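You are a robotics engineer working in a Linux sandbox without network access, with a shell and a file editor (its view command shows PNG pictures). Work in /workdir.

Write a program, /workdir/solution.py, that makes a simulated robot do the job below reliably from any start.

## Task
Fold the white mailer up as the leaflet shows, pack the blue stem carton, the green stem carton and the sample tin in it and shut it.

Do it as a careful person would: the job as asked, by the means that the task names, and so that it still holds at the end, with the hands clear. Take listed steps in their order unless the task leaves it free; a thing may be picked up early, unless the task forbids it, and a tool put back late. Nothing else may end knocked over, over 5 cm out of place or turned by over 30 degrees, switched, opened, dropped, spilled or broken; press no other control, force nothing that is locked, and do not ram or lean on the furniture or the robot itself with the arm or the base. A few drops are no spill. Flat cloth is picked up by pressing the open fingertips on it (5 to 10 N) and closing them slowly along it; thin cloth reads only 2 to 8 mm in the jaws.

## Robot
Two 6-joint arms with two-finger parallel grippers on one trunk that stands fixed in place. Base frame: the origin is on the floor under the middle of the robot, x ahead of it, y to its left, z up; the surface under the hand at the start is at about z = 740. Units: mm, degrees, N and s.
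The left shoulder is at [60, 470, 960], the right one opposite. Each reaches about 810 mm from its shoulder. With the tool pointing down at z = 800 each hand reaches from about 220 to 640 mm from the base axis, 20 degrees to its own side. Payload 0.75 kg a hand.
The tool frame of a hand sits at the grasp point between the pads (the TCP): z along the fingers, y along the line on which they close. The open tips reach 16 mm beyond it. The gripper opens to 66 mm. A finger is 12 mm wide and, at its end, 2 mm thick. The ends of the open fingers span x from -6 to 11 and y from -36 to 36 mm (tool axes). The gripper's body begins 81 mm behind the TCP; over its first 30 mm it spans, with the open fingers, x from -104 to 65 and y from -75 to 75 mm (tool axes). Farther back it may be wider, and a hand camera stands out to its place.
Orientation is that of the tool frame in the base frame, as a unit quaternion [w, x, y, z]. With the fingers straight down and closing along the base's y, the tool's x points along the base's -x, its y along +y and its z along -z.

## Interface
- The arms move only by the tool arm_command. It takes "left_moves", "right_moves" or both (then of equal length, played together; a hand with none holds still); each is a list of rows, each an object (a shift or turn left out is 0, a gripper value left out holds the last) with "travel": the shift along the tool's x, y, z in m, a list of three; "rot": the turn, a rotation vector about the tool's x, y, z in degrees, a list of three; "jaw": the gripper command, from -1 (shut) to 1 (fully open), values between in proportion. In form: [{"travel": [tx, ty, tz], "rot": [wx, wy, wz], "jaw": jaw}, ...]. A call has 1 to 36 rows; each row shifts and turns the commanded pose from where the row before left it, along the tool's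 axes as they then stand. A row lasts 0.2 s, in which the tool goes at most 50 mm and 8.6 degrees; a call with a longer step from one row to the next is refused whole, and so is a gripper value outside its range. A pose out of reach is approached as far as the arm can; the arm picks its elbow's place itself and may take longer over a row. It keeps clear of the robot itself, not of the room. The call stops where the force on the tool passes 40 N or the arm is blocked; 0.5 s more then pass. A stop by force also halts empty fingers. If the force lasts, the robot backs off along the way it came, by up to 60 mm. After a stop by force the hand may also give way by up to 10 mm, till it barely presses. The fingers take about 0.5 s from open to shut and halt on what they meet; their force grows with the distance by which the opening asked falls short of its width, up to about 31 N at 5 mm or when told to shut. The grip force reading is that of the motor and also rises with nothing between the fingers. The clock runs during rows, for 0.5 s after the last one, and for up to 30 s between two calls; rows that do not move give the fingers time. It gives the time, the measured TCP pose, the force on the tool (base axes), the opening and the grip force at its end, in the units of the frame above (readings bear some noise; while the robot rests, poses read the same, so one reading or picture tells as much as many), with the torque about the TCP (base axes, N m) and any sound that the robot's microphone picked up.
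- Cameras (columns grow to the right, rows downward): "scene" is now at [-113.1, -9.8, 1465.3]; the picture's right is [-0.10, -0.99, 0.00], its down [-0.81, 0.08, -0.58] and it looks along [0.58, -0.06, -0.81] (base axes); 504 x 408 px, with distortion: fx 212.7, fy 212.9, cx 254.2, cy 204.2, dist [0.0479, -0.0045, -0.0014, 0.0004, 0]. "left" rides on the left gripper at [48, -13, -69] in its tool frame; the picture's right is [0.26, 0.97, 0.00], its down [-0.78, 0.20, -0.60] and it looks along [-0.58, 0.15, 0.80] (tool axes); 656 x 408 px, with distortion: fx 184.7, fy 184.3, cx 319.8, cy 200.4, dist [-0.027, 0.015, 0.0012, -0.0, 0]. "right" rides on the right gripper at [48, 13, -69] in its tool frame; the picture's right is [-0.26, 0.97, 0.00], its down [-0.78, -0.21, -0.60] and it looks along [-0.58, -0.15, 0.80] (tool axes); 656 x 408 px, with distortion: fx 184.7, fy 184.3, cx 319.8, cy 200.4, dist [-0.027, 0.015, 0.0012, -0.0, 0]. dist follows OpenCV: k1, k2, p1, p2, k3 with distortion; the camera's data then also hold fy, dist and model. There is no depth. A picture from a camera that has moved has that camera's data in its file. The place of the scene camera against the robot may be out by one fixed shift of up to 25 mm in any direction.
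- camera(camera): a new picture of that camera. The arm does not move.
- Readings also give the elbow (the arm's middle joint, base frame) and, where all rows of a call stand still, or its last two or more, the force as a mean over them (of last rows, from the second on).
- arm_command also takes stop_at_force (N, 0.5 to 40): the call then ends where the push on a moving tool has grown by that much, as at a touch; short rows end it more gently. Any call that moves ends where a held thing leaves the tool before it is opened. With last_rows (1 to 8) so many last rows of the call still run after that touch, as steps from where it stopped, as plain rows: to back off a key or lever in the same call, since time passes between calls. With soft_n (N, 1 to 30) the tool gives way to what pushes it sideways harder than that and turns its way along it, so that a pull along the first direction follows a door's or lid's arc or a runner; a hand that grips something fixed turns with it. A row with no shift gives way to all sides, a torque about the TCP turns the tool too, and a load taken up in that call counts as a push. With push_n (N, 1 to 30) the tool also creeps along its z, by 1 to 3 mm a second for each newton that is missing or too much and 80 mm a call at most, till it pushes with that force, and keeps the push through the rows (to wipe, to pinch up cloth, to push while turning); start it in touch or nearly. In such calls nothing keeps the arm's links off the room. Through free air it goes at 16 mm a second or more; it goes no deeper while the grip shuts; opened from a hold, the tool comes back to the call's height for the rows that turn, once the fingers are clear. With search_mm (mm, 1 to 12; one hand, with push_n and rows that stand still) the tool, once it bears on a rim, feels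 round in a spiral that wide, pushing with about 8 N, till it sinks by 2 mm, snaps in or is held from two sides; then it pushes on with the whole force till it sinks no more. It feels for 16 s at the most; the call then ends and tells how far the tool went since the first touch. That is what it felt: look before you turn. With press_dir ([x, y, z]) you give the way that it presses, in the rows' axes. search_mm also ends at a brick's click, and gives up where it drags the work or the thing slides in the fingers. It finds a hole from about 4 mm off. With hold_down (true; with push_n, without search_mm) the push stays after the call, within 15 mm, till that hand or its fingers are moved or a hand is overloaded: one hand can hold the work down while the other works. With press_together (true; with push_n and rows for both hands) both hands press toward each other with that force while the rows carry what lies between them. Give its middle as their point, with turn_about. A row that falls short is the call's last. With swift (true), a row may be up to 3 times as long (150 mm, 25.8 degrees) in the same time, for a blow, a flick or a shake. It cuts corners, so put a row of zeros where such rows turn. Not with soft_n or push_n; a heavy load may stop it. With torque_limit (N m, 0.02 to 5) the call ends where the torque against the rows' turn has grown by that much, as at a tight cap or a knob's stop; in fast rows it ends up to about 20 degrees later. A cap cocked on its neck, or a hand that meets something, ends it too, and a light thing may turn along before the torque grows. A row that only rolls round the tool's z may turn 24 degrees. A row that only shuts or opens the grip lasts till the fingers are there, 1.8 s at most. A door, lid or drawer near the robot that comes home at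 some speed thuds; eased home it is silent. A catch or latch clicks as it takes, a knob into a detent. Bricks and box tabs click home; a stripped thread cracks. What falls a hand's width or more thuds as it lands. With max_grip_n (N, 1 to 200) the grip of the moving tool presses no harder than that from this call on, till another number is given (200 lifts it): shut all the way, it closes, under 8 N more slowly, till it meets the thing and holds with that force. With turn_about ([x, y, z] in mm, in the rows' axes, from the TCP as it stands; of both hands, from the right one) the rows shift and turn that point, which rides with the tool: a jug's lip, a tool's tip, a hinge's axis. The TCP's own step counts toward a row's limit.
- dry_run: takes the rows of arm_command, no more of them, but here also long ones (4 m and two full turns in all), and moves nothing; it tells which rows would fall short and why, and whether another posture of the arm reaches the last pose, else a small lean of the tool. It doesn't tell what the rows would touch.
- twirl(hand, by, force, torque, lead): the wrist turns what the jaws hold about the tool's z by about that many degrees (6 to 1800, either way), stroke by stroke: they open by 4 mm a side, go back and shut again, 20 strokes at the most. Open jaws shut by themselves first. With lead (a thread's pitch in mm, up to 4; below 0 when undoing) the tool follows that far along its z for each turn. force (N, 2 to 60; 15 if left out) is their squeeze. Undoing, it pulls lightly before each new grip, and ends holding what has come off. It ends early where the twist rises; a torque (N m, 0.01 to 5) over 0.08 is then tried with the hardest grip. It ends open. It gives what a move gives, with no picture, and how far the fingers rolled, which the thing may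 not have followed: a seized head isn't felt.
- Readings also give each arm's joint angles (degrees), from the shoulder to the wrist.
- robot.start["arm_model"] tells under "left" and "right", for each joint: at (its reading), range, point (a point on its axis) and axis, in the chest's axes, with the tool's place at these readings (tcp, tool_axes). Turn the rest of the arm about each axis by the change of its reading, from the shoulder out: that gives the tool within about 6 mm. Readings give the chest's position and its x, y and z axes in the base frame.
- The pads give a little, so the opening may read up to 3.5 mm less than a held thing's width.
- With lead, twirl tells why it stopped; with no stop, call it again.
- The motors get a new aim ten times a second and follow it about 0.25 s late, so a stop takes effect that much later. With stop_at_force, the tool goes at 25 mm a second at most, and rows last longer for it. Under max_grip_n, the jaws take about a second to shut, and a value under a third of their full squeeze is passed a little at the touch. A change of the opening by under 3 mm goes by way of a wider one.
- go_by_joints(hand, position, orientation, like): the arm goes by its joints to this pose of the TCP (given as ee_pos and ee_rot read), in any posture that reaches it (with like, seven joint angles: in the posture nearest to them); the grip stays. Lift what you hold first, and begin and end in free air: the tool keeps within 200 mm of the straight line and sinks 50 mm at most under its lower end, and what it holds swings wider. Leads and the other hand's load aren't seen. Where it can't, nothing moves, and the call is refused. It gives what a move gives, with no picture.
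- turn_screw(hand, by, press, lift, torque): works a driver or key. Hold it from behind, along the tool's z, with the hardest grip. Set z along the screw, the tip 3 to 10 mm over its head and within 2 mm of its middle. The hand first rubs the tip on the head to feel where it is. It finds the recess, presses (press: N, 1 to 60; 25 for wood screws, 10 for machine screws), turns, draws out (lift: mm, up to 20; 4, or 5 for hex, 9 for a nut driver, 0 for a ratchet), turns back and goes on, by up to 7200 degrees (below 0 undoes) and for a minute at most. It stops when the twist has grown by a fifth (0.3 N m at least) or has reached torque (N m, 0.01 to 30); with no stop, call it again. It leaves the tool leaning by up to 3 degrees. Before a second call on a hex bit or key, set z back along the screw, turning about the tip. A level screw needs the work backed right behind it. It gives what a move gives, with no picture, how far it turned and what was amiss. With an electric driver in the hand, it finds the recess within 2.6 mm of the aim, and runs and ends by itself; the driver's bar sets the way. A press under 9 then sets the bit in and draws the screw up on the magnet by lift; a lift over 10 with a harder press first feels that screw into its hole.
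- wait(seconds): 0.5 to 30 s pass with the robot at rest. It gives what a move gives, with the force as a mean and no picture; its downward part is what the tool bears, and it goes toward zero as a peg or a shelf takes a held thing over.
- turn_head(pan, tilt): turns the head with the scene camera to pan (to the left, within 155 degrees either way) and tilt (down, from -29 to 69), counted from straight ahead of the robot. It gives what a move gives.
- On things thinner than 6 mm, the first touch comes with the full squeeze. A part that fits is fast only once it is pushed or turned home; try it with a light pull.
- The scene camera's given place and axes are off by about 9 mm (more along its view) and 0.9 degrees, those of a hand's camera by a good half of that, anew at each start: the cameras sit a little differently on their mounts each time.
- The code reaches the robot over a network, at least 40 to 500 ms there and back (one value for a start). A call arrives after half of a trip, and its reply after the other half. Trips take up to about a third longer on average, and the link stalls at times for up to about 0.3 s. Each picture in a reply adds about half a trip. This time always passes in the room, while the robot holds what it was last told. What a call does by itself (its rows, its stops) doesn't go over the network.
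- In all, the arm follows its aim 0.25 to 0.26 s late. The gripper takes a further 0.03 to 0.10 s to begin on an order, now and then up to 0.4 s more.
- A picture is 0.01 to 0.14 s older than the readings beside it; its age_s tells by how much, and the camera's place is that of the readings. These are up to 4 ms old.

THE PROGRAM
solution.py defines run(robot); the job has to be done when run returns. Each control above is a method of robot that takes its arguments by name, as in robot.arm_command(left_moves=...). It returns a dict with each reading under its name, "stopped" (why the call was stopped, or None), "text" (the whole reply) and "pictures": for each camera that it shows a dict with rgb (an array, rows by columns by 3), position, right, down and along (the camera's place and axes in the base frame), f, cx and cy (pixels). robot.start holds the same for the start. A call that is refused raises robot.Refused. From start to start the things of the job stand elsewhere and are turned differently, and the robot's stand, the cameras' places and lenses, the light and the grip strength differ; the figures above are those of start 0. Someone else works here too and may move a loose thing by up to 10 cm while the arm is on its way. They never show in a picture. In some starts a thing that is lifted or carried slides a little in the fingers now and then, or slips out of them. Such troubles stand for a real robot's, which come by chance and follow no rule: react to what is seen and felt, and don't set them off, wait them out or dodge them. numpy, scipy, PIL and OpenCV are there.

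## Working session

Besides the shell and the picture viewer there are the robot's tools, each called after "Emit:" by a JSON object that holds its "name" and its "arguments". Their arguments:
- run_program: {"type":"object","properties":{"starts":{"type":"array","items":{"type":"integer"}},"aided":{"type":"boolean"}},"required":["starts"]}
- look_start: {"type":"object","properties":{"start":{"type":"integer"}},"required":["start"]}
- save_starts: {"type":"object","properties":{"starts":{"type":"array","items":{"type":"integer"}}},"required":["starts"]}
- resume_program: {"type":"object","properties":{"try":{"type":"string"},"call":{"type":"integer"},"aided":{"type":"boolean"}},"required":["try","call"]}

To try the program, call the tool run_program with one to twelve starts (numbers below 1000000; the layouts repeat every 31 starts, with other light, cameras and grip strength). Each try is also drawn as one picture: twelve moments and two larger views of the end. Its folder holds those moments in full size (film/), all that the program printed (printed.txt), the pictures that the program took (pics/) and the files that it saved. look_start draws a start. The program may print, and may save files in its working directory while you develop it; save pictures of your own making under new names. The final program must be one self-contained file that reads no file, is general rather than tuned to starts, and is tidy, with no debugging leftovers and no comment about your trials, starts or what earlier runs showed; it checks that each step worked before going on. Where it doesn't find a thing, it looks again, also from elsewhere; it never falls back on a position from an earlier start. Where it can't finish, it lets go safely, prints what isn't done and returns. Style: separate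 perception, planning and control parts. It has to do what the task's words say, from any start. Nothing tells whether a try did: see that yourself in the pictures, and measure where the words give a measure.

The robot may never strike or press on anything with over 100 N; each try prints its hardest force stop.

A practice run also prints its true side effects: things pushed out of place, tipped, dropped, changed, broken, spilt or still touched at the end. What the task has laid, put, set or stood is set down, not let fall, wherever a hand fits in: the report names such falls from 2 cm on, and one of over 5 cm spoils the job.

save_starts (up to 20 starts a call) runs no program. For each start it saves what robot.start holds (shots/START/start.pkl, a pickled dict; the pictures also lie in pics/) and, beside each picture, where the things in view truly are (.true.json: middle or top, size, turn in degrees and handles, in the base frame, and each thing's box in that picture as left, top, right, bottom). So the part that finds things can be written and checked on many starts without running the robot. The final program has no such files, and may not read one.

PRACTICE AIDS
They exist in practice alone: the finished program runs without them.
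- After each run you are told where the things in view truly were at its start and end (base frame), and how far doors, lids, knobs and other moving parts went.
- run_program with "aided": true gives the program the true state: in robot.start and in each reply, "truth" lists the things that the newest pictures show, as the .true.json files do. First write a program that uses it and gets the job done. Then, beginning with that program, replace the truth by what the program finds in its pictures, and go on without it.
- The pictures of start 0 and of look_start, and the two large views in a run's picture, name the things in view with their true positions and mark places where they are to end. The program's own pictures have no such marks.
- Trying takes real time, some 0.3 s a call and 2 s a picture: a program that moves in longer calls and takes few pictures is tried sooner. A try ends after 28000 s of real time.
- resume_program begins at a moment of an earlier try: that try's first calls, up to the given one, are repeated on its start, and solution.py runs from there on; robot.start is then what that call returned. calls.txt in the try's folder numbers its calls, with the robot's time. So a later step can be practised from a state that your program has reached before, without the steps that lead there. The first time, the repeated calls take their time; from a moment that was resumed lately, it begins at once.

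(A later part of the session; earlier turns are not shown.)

```bash
cd /workdir && cat src/60_job.py dev/dv.py
```

```text
# ======================================================================
# The job
# ======================================================================


class Workplace:
    """The robot's hands and cameras, and what it knows of the mailer."""

    def __init__(self, robot):
        self.robot = robot
        self.hands = Hands(robot)
        self.mailer = None
        self.scene_step = np.zeros(6)

    def view(self, camera, spread=(0.5, 0.15)):
        picture = self.robot.camera(camera=camera)["pictures"][camera]
        if camera == "scene":
            view = View(picture, nudged(reported_camera(picture), self.scene_step), spread)
        else:
            view = View(picture, self.hands[camera].model.camera(self.hands[camera].joints), spread)
        for hand, arm in self.hands.arms.items():
            blocks = arm.model.blocks(arm.joints, arm.opening)
            view.hide(blocks[:4] if hand == camera else blocks)
        return view

    def calibrate(self):
        for hand in HANDS:
            self.hands.restart_at(hand, parking_pose(hand))
        self.hands.take(self.robot.turn_head(pan=-10, tilt=52))
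        scene = self.view("scene", (9, 0.9))
        fit = find_flat_blank(scene)
        print('scene', fit.agreement, fit.mailer)
        calibration = Calibration({hand: self.hands[hand].model for hand in HANDS}, fit.mailer)
        for hand in ("right", "left"):
            arm, views = self.hands[hand], []
            for target in survey_poses(arm.model, calibration.mailer):
                self.hands.swing(hand, [arm.goal, arm.model.posture(target)])
                known = sum(sighting[0] == hand for sighting in calibration.sightings)
                views.append(self.view(hand, (10, 6 if known < 3 else 2)))
                fit = locate_camera(views[-1], calibration.mailer)
                print(hand, round(fit.agreement, 2), fit.found.sum())
                if fit.agreement > 0.85 and fit.found.sum() > 100:
                    calibration.add_sighting(hand, arm.joints, fit)
                    calibration.solve()
            mount, information, agreement = locate_fingers(views, arm.model.camera_mount, arm.opening)
            print('fingers', agreement, difference(mount, arm.model.camera_mount), arm.model.errors[13:])
            calibration.add_mount(hand, mount, information)
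            print(calibration.solve(), arm.model.errors)
            self.hands.swing(hand, [arm.goal, arm.model.posture(parking_pose(hand))])
        self.mailer = calibration.mailer
        fit = locate_camera(scene, self.mailer)
        self.scene_step = difference(fit.cameras[0], scene.reported)
        print('scene', fit.agreement, self.scene_step, self.mailer)

    def look(self, *cameras, expect=None, within=35):
        """Bring the mailer's model up to date; some creases are expected near new angles."""
        expect = expect or {}
        views = [self.view(camera) for camera in cameras]
        ranges = {name: (angle - within, angle + within) for name, angle in expect.items()}
        fit = refit_mailer(views, self.mailer.changed(expect), ranges)
        self.mailer = fit.mailer
        return fit

    def at(self, hand, position, along, camera_side):
        return self.mailer.frame @ for_hand(hand, pose(position, attitude(along, camera_side)))

    def withdraw(self, hand, height=150):
        here = self.hands[hand].goal_pose
        self.hands.move(hand, shifted(here, 10 * UP), pace=SLOW)
        self.hands.move(hand, shifted(here, max(11, TABLE_Z + height - here[2, 3]) * UP), pace=25)

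    def approach(self, hand, target, opening):
        """Go to a pose in free air, round whatever stands in the way."""
        arm, frame = self.hands[hand], self.mailer.frame
        here, aside = arm.goal_pose, SIDE[hand] * frame[:3, 0]
        beside = frame @ pose((SIDE[hand] * 240, -30, 170), leaning(hand, 10, 0, 250))
        shifts = [60 * UP, 80 * aside + 40 * UP, 140 * UP, 170 * aside + 60 * UP]
        detours = [[shifted(here, shift), shifted(target, shift)] for shift in shifts] + [[beside]]
        detours += [[shifted(here, shift), beside] + last for shift in shifts for last in ([], [shifted(target, 70 * UP)])]
        surroundings = Surroundings(arm, self.hands[OTHER[hand]], self.mailer, [])
        self.hands.swing(hand, surroundings.route(target, opening, detours), opening)

    def hold_down(self, hand, spot, lean, opening=40, height=110):
        """Press the card on the table with both fingertips; spot and lean are given as for the right hand."""
        target = pressing(self.mailer, hand, spot, leaning(hand, *lean), opening)
        self.approach(hand, shifted(target, height * UP), opening)
        self.hands.move(hand, shifted(target, 8 * UP), pace=25)
        self.hands.move(hand, target, pace=3, push=-18 * UP)

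    def hold_by_wall(self, hand, spot=(81.5, -18), lean=(28, 0, 180), opening=48):
        """Press the mailer on the table by the top of a finished side wall."""
        target = shifted(pressing(self.mailer, hand, spot, leaning(hand, *lean), opening), (WALL + 0.5) * UP)
        self.approach(hand, shifted(target, 40 * UP), opening)
        self.hands.move(hand, shifted(target, 6 * UP))
        self.hands.settle(hand)
        self.hands.move(hand, shifted(target, -UP), pace=2)
        self.hands.lean_on(hand, 3 * unit((self.mailer.frame - target)[:3, 3] * (1, 1, 0)) - 18 * UP)

    def brace(self, hand, force):
        self.hands.move(hand, self.hands[hand].goal_pose, push=self.mailer.frame[:3, :3] @ force - 18 * UP)

    def lift_edge(self, hand, name, spot, rotation, angle, press=12, height=80):
        def beside():
            return edge_path(self.mailer, name, spot, rotation, [self.mailer[name]], -3, FULL_OPENING)[0]

        self.approach(hand, shifted(beside(), height * UP), FULL_OPENING)
        self.look(hand)
        self.hands.move(hand, shifted(beside(), 8 * UP), pace=20)
        self.hands.move(hand, beside(), pace=2.5, push=-2 * UP)
        opening = FULL_OPENING - 2 * (press + 3)
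        self.hands.close_gently(hand, opening)
        angles = angles_between(self.mailer[name] + 5, angle)
        self.trace(hand, edge_path(self.mailer, name, spot, rotation, angles, press, opening), name, pace=2, push=UP)
        self.hands.grip(hand, FULL_OPENING)

    def trace(self, hand, path, name, **options):
        self.hands.move(hand, *path, **options)
"""dev harness: loads src/*.py as module `sol`, logs calls, keeps checkpoints"""
import sys,glob,types,pickle,os,time,numpy as np
np.set_printoptions(suppress=True,linewidth=200,precision=2)
sol=types.ModuleType('sol');sys.modules['sol']=sol
for f in sorted(glob.glob('/workdir/src/*.py')): exec(compile(open(f).read(),f,'exec'),sol.__dict__)
globals().update({k:v for k,v in sol.__dict__.items() if not k.startswith('__')})
def load(p):
    out=[];f=open(p,'rb')
    while True:
        try: out.append(pickle.load(f))
        except EOFError: return out
class Log:
    def __init__(s,robot,n=0):
        s.r=robot; s.start=robot.start; s.Refused=robot.Refused; s.f=open('log.pkl','wb'); pickle.dump(('start',{},robot.start),s.f); s.last=robot.start; s.n=n; s.truth={}; s.w=None; s.fresh=set(); s.seen=set()
    def note(s,name,**k):
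        pickle.dump(('note',dict(name=name,n=s.n,**k),None),s.f); s.f.flush()
    def __getattr__(s,n):
        def f(**k):
            r=getattr(s.r,n)(**k); s.n+=1; pickle.dump((n,dict(k,n=s.n),r),s.f); s.f.flush()
            if 'left_ee_pos' in r: s.last=r
            if r.get('stopped'): P('STOP',s.n,r['stopped'][:95])
            for l in r['text'].split('\n'):
                if n!='camera' and not l.startswith(('time','left_','right_','chest','head','stop','left joints','right joints')): P('  >>',s.n,l)
            if r.get('truth'):
                s.fresh={t['name'] for t in r['truth']}; s.seen|=s.fresh; s.truth.update({t['name']:t for t in r['truth']})
            return r
        return f
_out=None
def P(*a):
    global _out
    if _out is None: _out=open('out.txt','w')
    def f(x):
        if isinstance(x,dict): return '{'+', '.join(f'{short(k)} {v:.1f}' if isinstance(v,(float,int)) else f'{k} {v}' for k,v in x.items() if not isinstance(v,(float,int)) or abs(v)>.25)+'}'
        if isinstance(x,float): return f'{x:.2f}'
        return x
    print(*map(f,a),file=_out,flush=True)
def short(k): return k.replace('left ','L').replace('right ','R').replace('front ear','fe').replace('back ear','be')
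TN={'front':'front wall','back':'back wall','lid':'lid','tuck':'tuck flap'}
for s_ in HANDS: TN.update({f'{s_} front ear':f'{s_} front ear',f'{s_} back ear':f'{s_} back ear',f'{s_} wing':f'{s_} lid wing',f'{s_} outer':f'{s_} outer wall',f'{s_} top':f'{s_} wall top',f'{s_} inner':f'{s_} inner wall'})
def true_state(T,only=None):
    m={}
    if 'white mailer' in T:
        t=T['white mailer'];m.update(x=t['centre'][0],y=t['centre'][1],yaw=t['yaw'],dz=t['centre'][2]-741.5 if t['centre'][2]>742 else 0,tilt=t['tilt'])
    for k,n in TN.items():
        n='white mailer '+n
        if n in T and (only is None or n in only): m[k]=T[n]['now']
    return m
def tell(w,label=''):
    r=w.robot;P(r.n,label,'t',r.last['time'],true_state(r.truth,r.fresh))
    r.note('state',label=label,truth=true_state(r.truth),mailer=dict(w.mailer or {}),arms={h:(a.model,a.joints,a.opening) for h,a in w.hands.arms.items()})
def tips(w,*hs):
    B=inverse(w.mailer.frame)
    for h in hs or HANDS: P('    ',h,'tip',(B@w.hands[h].pose)[:3,3].round(1),'goal',(B@w.hands[h].goal_pose)[:3,3].round(1),'F',(B[:3,:3]@w.robot.last[h+'_contact_force']).round(),'w',w.hands[h].opening)
def save(w,label=''):
    r=w.robot;w.robot=w.hands.robot=None
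    os.makedirs('/workdir/ck',exist_ok=True) if os.access('/workdir',os.W_OK) else 0
    pickle.dump((w,r.n,r.truth,r.last['time']),open(f'ck_{r.n}.pkl','wb'));w.robot=w.hands.robot=r;P('CHECKPOINT',label,os.path.basename(os.getcwd()),r.n)
def begin(robot,ck=None):
    sol.print=P
    if ck is None: w=sol.Workplace(Log(robot))
    else:
        w,n,T,t=pickle.load(open(f'/workdir/runs/{ck[0]}/ck_{ck[1]}.pkl','rb'));w.robot=w.hands.robot=Log(robot,n);w.robot.truth=T
        if 'left_ee_pos' in robot.start:
            j=w.hands['right'].joints;w.hands.take(robot.start);P('resumed',t,robot.start['time'],abs(j-w.hands['right'].joints).max())
    return w
_view=sol.Workplace.view
def view(self,camera,*a,**k):
    v=_view(self,camera,*a,**k);r=self.robot
    r.note('view',cam=camera,camera=v.camera,spread=v.spread,truth=true_state(r.truth),fresh=true_state(r.truth,r.fresh),mailer=dict(self.mailer or {}),arms={h:(a.model,a.joints,a.opening) for h,a in self.hands.arms.items()});return v
sol.Workplace.view=view

_take=sol.Hands.take
def take(self,reply):
    r=_take(self,reply)
    if hasattr(self.robot,'note'): self.robot.note('servo',truth=true_state(self.robot.truth),d={h:(a.goal.copy(),a.aim.copy(),a.way.copy(),a.joints.copy(),a.push.copy(),a.opening) for h,a in self.arms.items()})
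    return r
sol.Hands.take=take

# ---- clearance helpers
from scipy.spatial import ConvexHull
def planes(b): return np.unique(ConvexHull(b).equations.round(5),axis=0)
def sdf(b,p): e=planes(b); return (p@e[:,:3].T+e[:,3]).max(1)
def dense(b,n=7):
    s=np.linspace(0,1,n)[:,None,None,None]; return (s*b[:,None]+(1-s)*b[None]).reshape(-1,3)
PP={}
for i_,(n_,p_) in enumerate(PANELS.items()):
    lo,hi=p_.outline.min(0),p_.outline.max(0); g=cuboid(np.arange(lo[0],hi[0],3),np.arange(lo[1],hi[1],3),[0])
    PP[n_]=np.r_[g[p_.outside_by(g)<0],EDGES.points[EDGES.panel==i_]]
BN=['f-','f+','r-','r+','rail','wrist','mount','cam','fore','upper']
PLATFORM=cuboid((-300,200),(-700,700),(600,833))
def clear(w,state,mailer=None,lim=8):
    """state {hand:(pose,opening)}"""
    out=[];bl={}
    for h in HANDS:
        a=w.hands[h]
        if h in state:
            j=a.model.posture(state[h][0])
            if j is None: out.append(f'{h} UNREACHABLE'); continue
            if a.model.margin(j)<8 or abs(j[4])<12: out.append(f'{h} joints {j.round()}')
            bl[h]=a.model.blocks(j,state[h][1])
        else: bl[h]=a.model.blocks(a.joints,a.opening)
    for h in bl:
        if h not in state: continue
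        for n,b in zip(BN[:9],bl[h]):
            if n[0]!='f' or n=='fore':
                if b[:,2].min()-TABLE_Z<lim: out.append(f'{h[0]}.{n}-table {b[:,2].min()-TABLE_Z:.0f}')
            d=sdf(PLATFORM,dense(b)).min()
            if d<lim+8: out.append(f'{h[0]}.{n}-platform {d:.0f}')
            for pn,f in (mailer or w.mailer).panel_frames().items():
                d=sdf(b,apply(f,PP[pn])).min()-1.5
                if d<(lim if n[:2] not in('f-','f+') else 2): out.append(f'{h[0]}.{n}-{short(pn)} {d:.0f}')
    if len(bl)==2:
        d=min((min(sdf(a,dense(b)).min(),sdf(b,dense(a)).min()),m,n) for m,a in zip(BN[:9],bl['left']) for n,b in zip(BN[:9],bl['right']))
        if d[0]<25: out.append(f'l.{d[1]}-r.{d[2]} {d[0]:.0f}')
    return '; '.join(out)
def truth(w,*names):
    t=true_state(w.robot.truth,w.robot.fresh); return {short(k):t.get(k,'?') for k in names}
def mir(h,T): return T if h=='right' else np.diag((-1,1,1,1.))@T@np.diag((1,-1,1,1.))
def fin(p,R,op,toward): return pose(np.array(p,float)-R[:,1]*np.sign(R[:,1]@toward)*op/2-R[:,0]*np.clip(R[:,0]@toward*30,-1,1)*4.9,R)
def ftip(w,h,toward):
    T=inverse(w.mailer.frame)@w.hands[h].pose; return (T[:3,3]+T[:3,1]*np.sign(T[:3,1]@toward)*w.hands[h].opening/2+T[:3,0]*np.clip(T[:3,0]@toward*10,-1,1)*4.9).round(1)
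def sync(w):
    t=true_state(w.robot.truth); w.mailer=w.mailer.changed({k:v for k,v in t.items() if k in CREASES})
STEP=[0]; DRY=[]
def trace(self,hand,path,name,**o):
    n=STEP[0] or len(path); out=[]
    ch=[name]; pu=np.broadcast_to(o.pop('push',(0,0,0)),(len(path),3))
    op=o.pop('opening',None)
    while PANELS[ch[-1]].parent!='floor': ch.append(PANELS[ch[-1]].parent)
    for i in range(0,len(path),n):
        ok=self.hands.move(hand,*path[i:i+n],push=pu[i:i+n],opening=op[i:i+n] if np.ndim(op) else op,**o); t=true_state(self.robot.truth,self.robot.fresh); a=self.hands[hand]
        out.append(' '.join(f'{t[k]:.0f}' if k in t else '?' for k in ch)+(f' T{t["tilt"]}' if t['tilt'] else '')+' e'+str((self.mailer.frame[:3,:3].T@(a.pose-a.goal_pose)[:3,3]).round().astype(int)).replace(' ',',').replace(',,',',').replace('[,','['))
        if not ok: break
    P(self.robot.n,'/'.join(map(short,ch)),' | '.join(out),'@',t['x'],t['y'],t['yaw'],t['tilt'])
sol.Workplace.trace=trace
_look=sol.Workplace.look
def look(self,*cams,**k):
    r=self.robot; before=dict(self.mailer); r.seen=set(); f=_look(self,*cams,**k); t=true_state(r.truth,r.seen); M=self.mailer
    r.note('look',before=before,kw=k,after=dict(M)); ex=k.get('expect') or {}
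    P(r.n,f'look {f.agreement:.2f} @{M["x"]:.0f},{M["y"]:.0f},{M["yaw"]:.1f}',*([f'err {M["x"]-t["x"]:.0f},{M["y"]-t["y"]:.0f},{M["yaw"]-t["yaw"]:.0f}'+(f' TILT {t["tilt"]}' if t['tilt'] else '')] if 'x' in t else []),
      *[f'{short(n)} {M[n]:.0f}'+('' if f.confirms(n) else '?')+(f'(TRUE {t[n]:.0f})' if abs(t.get(n,M[n])-M[n])>3 else '') for n in CREASES if n in ex or abs(t.get(n,M[n])-M[n])>3 or abs(M[n]-before[n])>3])
    return f
sol.Workplace.look=look
_play=sol.Hands.play
def play(self,joint_paths,*a,**k):
    msg=set()
    for h,p in joint_paths.items():
        p=np.array([self[h].goal]+list(p))
        if abs(np.diff(p,axis=0)).max()>9: msg.add(f'{h} joint step {abs(np.diff(p,axis=0)).max(0).round()} pitch {abs(p[:,4]).min():.0f}')
        if p[:,2].min()<-42: msg.add(f'{h} far {p[:,2].min():.0f}')
    if msg: P('  !!',self.robot.n+1,*msg)
    return _play(self,joint_paths,*a,**k)
sol.Hands.play=play
def main(f):
    def run(robot):
        try: f(robot)
        except Exception as e:
            import traceback; P('EXC',repr(e),[f'{os.path.basename(t.filename)}:{t.lineno}' for t in traceback.extract_tb(e.__traceback__)])
    return run
```

```bash
cd /workdir && cat dev/steps.py
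```

```text
from dv import *
def creep(w,h,path,name):
    H=w.hands; out=[]
    for T in path:
        H.move(h,T,pace=1,push=-12*UP)
        for k in range(5):
            e=H[h].pose[2,3]-T[2,3]; out.append(f"{true_state(w.robot.truth)[name]:.0f}/{e:.0f}")
            if e<4: break
            H.rest(1)
        out.append('|')
    P(w.robot.n,*out)
def over_back(w,top):
    H=w.hands; M=w.mailer; B=M.frame
    def hook(b,l,gap=13,depth=36):
        m=M.changed({'back':b,'lid':l}); R=B[:3,:3]@leaning('right',np.interp(b,(40,90),(58,32)),np.interp(b,(40,90),(-24,0)))
        return pose(apply(m.panel_frames()['tuck'],(48,279.2,-1.5))+R[:,2]*depth+B[:3,1]*gap,R)
    b=M['back']
    w.approach('right',shifted(hook(b,0,26),60*B[:3,0]+30*UP),0)
    H.move('right',hook(b,0,26),hook(b,0))
    path=[hook(a,(a-b)/5) for a in angles_between(b,90,15)[1:]]
    path+=[touching(M.changed({'back':b,'lid':l}),n,(10,54+r),leaning('right',22,20)) for b,l,n,r in ((115,8,'tuck',180),(124,8,'lid',150),(134,6,'lid',110),(141,3,'lid',75),(143,0,'back',56))]
    STEP[0]=0; w.trace('right',path,'tuck',pace=7,push=[0*UP]*(len(path)-4)+[-UP,-2*UP,-4*UP,-6*UP])
    creep(w,'right',[touching(M.changed({'back':a}),'back',(10,110),leaning('right',22,20)) for a in angles_between(147,top)],'back')
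    H.rest(4); w.view('scene'); P(truth(w,'back','lid','front','left back ear')); tips(w,'right')
    STEP[0]=0; w.trace('right',path[::-1][:6],'tuck',pace=15)
    g=H['right'].goal_pose; H.move('right',shifted(g,-60*g[:3,2])); w.look('right','scene')
def over_front(w,top):
    H=w.hands; M=w.mailer; B=M.frame; R=leaning('right',12,-50)
    def arc(A): return [touching(M.changed({'front':a}),'front',(-42,-108),R) for a in A]
    def force(A): return [folding_force(M.changed({'front':a}),'front','front',(-42,-108))*np.interp(a,(60,100,135,150),(0,1,1.2,1.3)) for a in A]
    T=arc([M['front']-8])[0]; w.approach('right',shifted(T,100*UP),0); H.move('right',T)
    STEP[0]=6; A=angles_between(M['front'],140); STEP[0]=0; w.trace('right',arc(A),'left front ear',pace=3,push=force(A)); creep(w,'right',arc(angles_between(145,top)),'front')
    H.rest(4); P(truth(w,'front','left front ear','right front ear')); tips(w,'right'); STEP[0]=0
    w.trace('right',arc(angles_between(top,80)),'front',pace=6)
    w.withdraw('right',110); w.look('right','scene')
def ear(w,h,wall):
    H=w.hands; s,top,L={'back':(1,141,((50,5,152),(48,-6,160),(46,-17,155))),'front':(-1,150,((38,10,170),(42,-5,185),(25,0,180)))}[wall]
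    ear=f'{h} {wall} ear'; M=w.mailer; B=M.frame; spot=(123*SIDE[h],s*80)
    def st(a): return M.changed({ear:a,wall:np.interp(a,(M[ear],40,90,148),(M[wall],93,89,80))})
    def arc(A): return [touching(st(a),ear,spot,leaning(h,*[np.interp(a,(0,90,148),v) for v in np.transpose(L)])) for a in A]
    def force(A): return [folding_force(st(a),ear,ear,spot)*np.clip(a/100,0,1.4) for a in A]
    T=arc([M[ear]-14])[0]; T0=shifted(T,-70*T[:3,2])
    w.approach(h,T0,0); H.move(h,T)
    P(clear(w,{h:(arc([top])[0],0)},st(top),4),'| start',clear(w,{h:(T,0)},M,4),'|',clear(w,{h:(T0,0)},M,4))
    STEP[0]=7; A=angles_between(M[ear],top)
    w.trace(h,arc(A),ear,pace=4,push=force(A)); H.rest(4)
    STEP[0]=0; w.trace(h,arc(angles_between(top,65)),ear,pace=6)
    g=H[h].goal_pose; H.move(h,shifted(g,-90*g[:3,2])); H.grip(h,66); w.look(h,OTHER[h],expect={ear:85,wall:82})
def lift_side(w,h):
    H=w.hands; STEP[0]=0
    w.lift_edge(h,f'{h} outer',(220*SIDE[h],0),leaning(h,12.4,0,270),80,8)
    H.move(h,shifted(H[h].goal_pose,20*UP+70*SIDE[h]*w.mailer.frame[:3,0])); w.look(h,'scene',expect={f'{h} outer':40})
def roll(w,h,only_raise=False):
    H=w.hands; M=w.mailer; o=M[f'{h} outer']; out=SIDE[h]*M.frame[:3,0]; inner=f'{h} inner'; other='left' if h=='right' else 'right'
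    def hook(o,gap): return fingertip_at(apply(M.changed({f'{h} outer':o}).panel_frames()[inner],(220*SIDE[h],0,-1.5))+gap*out-22*UP,rolling(M,h,o,0)[0][:3,:3]@turn(SIDE[h]*UP*np.interp(o,(30,60),(15,0))),66,-out)
    w.approach(h,shifted(hook(o,12),70*UP),66); H.move(h,hook(o,12))
    STEP[0]=0; w.trace(h,[hook(a,1) for a in angles_between(o,75,12)]+[rolling(M,h,90,10)[0]],inner,pace=5)
    if only_raise:
        w.trace(h,[rolling(M,h,90,30)[0]],inner,pace=5); H.rest(3); w.trace(h,[hook(70,1),hook(48,8)],inner); w.withdraw(h,150); w.look(h,other); return
    for hem in (30,50,70,90,110,130,150,165,180):
        T,op=rolling(M,h,90,hem)
        F=folding_force(M.changed({f'{h} outer':90,f'{h} top':hem/2,inner:hem/2}),inner,inner,(204*SIDE[h],0))*(1 if hem<=90 else UP)
        w.trace(h,[T],inner,pace=3,push=F,opening=[op])
        if hem in(30,110,165): P('    ',truth(w,'front','back',f'{h} front ear',f'{h} back ear'))
    H.close_gently(h,0); H.rest(3); w.view(other); P(truth(w,f'{h} outer',f'{h} top',inner,'front','back')); tips(w)
    H.grip(h,66); w.withdraw(h,130); H.grip(h,66); w.look('right','left','scene')
def repush(w,h,wall,to=97):
    H=w.hands; M=w.mailer
    if wall=='front': name,spot,R=wall,(55*SIDE[h],-110),leaning(h,30,0,180)
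    else: name,spot,R='lid',(62*SIDE[h],215),leaning(h,42,10,180)
    def at(a,gap=0):
        f=M.changed({wall:a}).panel_frames()[name]; return pose(apply(f,(*spot,-1.5-gap)),M.frame[:3,:3]@R)
    g=4 if wall=='front' else 8
    T=at(M[wall],g+8); w.approach(h,shifted(T,-60*T[:3,2]),0); H.move(h,T); STEP[0]=0
    w.trace(h,[at(a,g) for a in angles_between(M[wall],to)],name,pace=6); H.rest(1)
    w.trace(h,[at(80,g+8),shifted(T,-60*T[:3,2])],name,pace=8)
def roll_to(w,h,hems):
    H=w.hands; M=w.mailer; o=M[f'{h} outer']; out=SIDE[h]*M.frame[:3,0]; inner=f'{h} inner'
    def hook(o,gap): return fingertip_at(apply(M.changed({f'{h} outer':o}).panel_frames()[inner],(220*SIDE[h],0,-1.5))+gap*out-22*UP,rolling(M,h,o,0)[0][:3,:3]@turn(SIDE[h]*UP*np.interp(o,(30,60),(15,0))),66,-out)
    w.approach(h,shifted(hook(o,12),70*UP),66); H.move(h,hook(o,12))
    STEP[0]=0; w.trace(h,[hook(a,1) for a in angles_between(o,75,12)]+[rolling(M,h,90,10)[0]],inner,pace=5)
    F=[folding_force(M.changed({f'{h} outer':90,f'{h} top':hem/2,inner:hem/2}),inner,inner,(204*SIDE[h],0))*(1 if hem<=90 else UP) for hem in hems]
    w.trace(h,[rolling(M,h,90,a)[0] for a in hems],inner,pace=3,push=F,opening=[rolling(M,h,90,a)[1] for a in hems])
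def st(w,h,label=''):
    t=true_state(w.robot.truth,w.robot.fresh); T=inverse(w.mailer.frame)@w.hands[h].pose
    P(w.robot.n,label,*[t.get(f'{h} {k}','?') for k in('outer','top','inner')],'tilt',t.get('tilt'),'tip',T[:3,3].round(1),'lean',round(-T[0,2]/RAD,1),'w',w.hands[h].opening,'F',(w.mailer.frame[:3,:3].T@w.robot.last[h+'_contact_force']).round(),w.robot.last[h+'_grasp_force'])

def lock(w,h):
    H=w.hands
    def at(x,z,tilt=0): return w.mailer.frame@pose((x*SIDE[h],-7,z),turn(X_AXIS*11)@leaning(h,tilt,0,90))
    H.move(h,at(76,6,6),pace=3,opening=[30]); st(w,h,'low')
    H.move(h,at(85,6,3),pace=1.5,opening=[0]); st(w,h,'shut'); H.grip(h,0); st(w,h)
    for tilt in (-5,3,-5,3,-5,0):
        H.move(h,at(85,6,tilt)); st(w,h,f'tilt{tilt}')
    H.close_gently(h,30); st(w,h,'open'); w.withdraw(h,110)
def prefold_tuck(w,h,top=135):
    H=w.hands; M=w.mailer; s=SIDE[h]
    def at(t,l,depth=30,back=None):
        f=M.changed({'tuck':t,'lid':l}).panel_frames()['tuck']; return f@pose((s*(72-depth),260,0),attitude(-s*X_AXIS,Y_AXIS))
    T=at(M['tuck'],M['lid'],-30); w.approach(h,T,50); w.look(h); M=w.mailer
    H.move(h,at(M['tuck'],M['lid'])); H.settle(h); H.close_gently(h,0); P('w',H[h].opening)
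    P(clear(w,{h:(at(top,4),3)},M.changed({'tuck':top,'lid':4}),4))
    STEP[0]=6; w.trace(h,[at(t,4) for t in angles_between(5,top)],'tuck',pace=4); H.rest(4); STEP[0]=0
    w.trace(h,[at(t,1) for t in angles_between(top,80)],'tuck',pace=6); H.close_gently(h,36); H.move(h,at(80,1,-50)); H.grip(h,66); w.look(h,'scene',expect={'tuck':80})
def wing(w,h,top=140):
    H=w.hands; M=w.mailer; name=f'{h} wing'; spot=(118*SIDE[h],160); L=((55,28,180),(55,10,180),(58,0,180))
    def s_(a): return M.changed({name:a,'lid':np.interp(a,(0,15,60,90,140),(M['lid'],10,7,1,-6))})
    def arc(A): return [touching(s_(a),name,spot,leaning(h,*[np.interp(a,(0,90,148),v) for v in np.transpose(L)])) for a in A]
    def force(A): return [folding_force(s_(a),name,name,spot)*np.clip(a/40,0,1) for a in A]
    T=arc([M[name]-16])[0]; T0=shifted(T,-60*T[:3,2])
    P(clear(w,{h:(arc([top])[0],0)},s_(top),4),'| start',clear(w,{h:(T,0)},M,4),'|',clear(w,{h:(T0,0)},M,4))
    w.approach(h,T0,0); H.move(h,T)
    STEP[0]=6; A=angles_between(M[name],top)
    w.trace(h,arc(A),name,pace=4,push=force(A)); H.rest(4)
    STEP[0]=0; w.trace(h,arc(angles_between(top,60)),name,pace=6)
    g=H[h].goal_pose; H.move(h,shifted(g,-70*g[:3,2])); H.grip(h,66); w.look(h,'scene',expect={name:80})
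def lower_lid(w,h,to=78):
    H=w.hands; M=w.mailer; spot=(22*SIDE[h],210)
    def arc(A): return [touching(M.changed({'lid':a}),'lid',spot,leaning(h,np.interp(a,(0,60),(62,25)),np.interp(a,(0,60),(19,10)),np.interp(a,(0,60),(270,270)))) for a in A]
    T=arc([M['lid']-6])[0]; T0=shifted(T,-70*T[:3,2])
    P(*[clear(w,{h:(arc([a])[0],0)},M.changed({'lid':a}),4)+'|' for a in (0,30,to)])
    w.approach(h,T0,0); H.move(h,T); STEP[0]=0
    for a in angles_between(M['lid'],to,10)[1:]:
        H.move(h,*arc([a-5,a]),pace=4,push=folding_force(M.changed({'lid':a}),'lid','lid',spot)); P(round(a),truth(w,'lid','back','left wing','right wing','tuck','yaw','tilt'))
    H.rest(3); H.move(h,*arc(angles_between(to,35)),pace=8); w.withdraw(h,190); H.grip(h,66); w.look(h,'scene',expect={'lid':50})
def tuck_in(w,h):
    H=w.hands; M=w.mailer; spot=(-20*SIDE[h],256); R=leaning(h,25,-80,270)
    def at(l,t): return touching(M.changed({'lid':l,'tuck':t}),'tuck',spot,R)
    l,t=M['lid'],M['tuck']; T=at(l,t-18); w.approach(h,shifted(T,-50*T[:3,2]),0); H.move(h,T)
    for l_,t_ in ((l,t),(l,t+10),(50,104),(52,114),(58,114),(63,112),(67,109)):
        F=folding_force(M.changed({'lid':l_,'tuck':t_}),'tuck','tuck',spot)*np.clip((t_-t)/55,0,1)-UP*max(0,l_-50)/12
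        H.move(h,at(l_,t_),pace=2.5,push=F); P(round(l_),round(t_),truth(w,'lid','tuck','front','back','yaw','tilt'),clear(w,{h:(at(l_,t_),0)},M.changed({'lid':l_,'tuck':t_}),4)[:90] if l_==67 else '')
    g=H[h].goal_pose; H.move(h,shifted(g,-12*M.frame[:3,1]+3*UP),pace=3); w.withdraw(h,130); H.grip(h,66); w.mailer['tuck']=106; w.look(h,'scene',expect={'lid':64},within=20)
def press_lid(w,h):
    H=w.hands; M=w.mailer; spot=(0,208); R=leaning(h,15,0,270)
    def arc(A): return [touching(M.changed({'lid':a}),'lid',spot,R) for a in A]
    T=arc([M['lid']-7])[0]; w.approach(h,shifted(T,30*UP),0); H.move(h,T); STEP[0]=2
    A=angles_between(M['lid'],92); w.trace(h,arc(A),'tuck',pace=3,push=[-UP*np.interp(a,(60,85,92),(2,4,12)) for a in A]); H.rest(4); tips(w,h); P(truth(w,'lid','tuck','front','back','left wing','right wing'))
    w.withdraw(h,150); H.grip(h,66); w.mailer['tuck']=90; w.look(h,'scene',expect={'lid':88},within=20)
```

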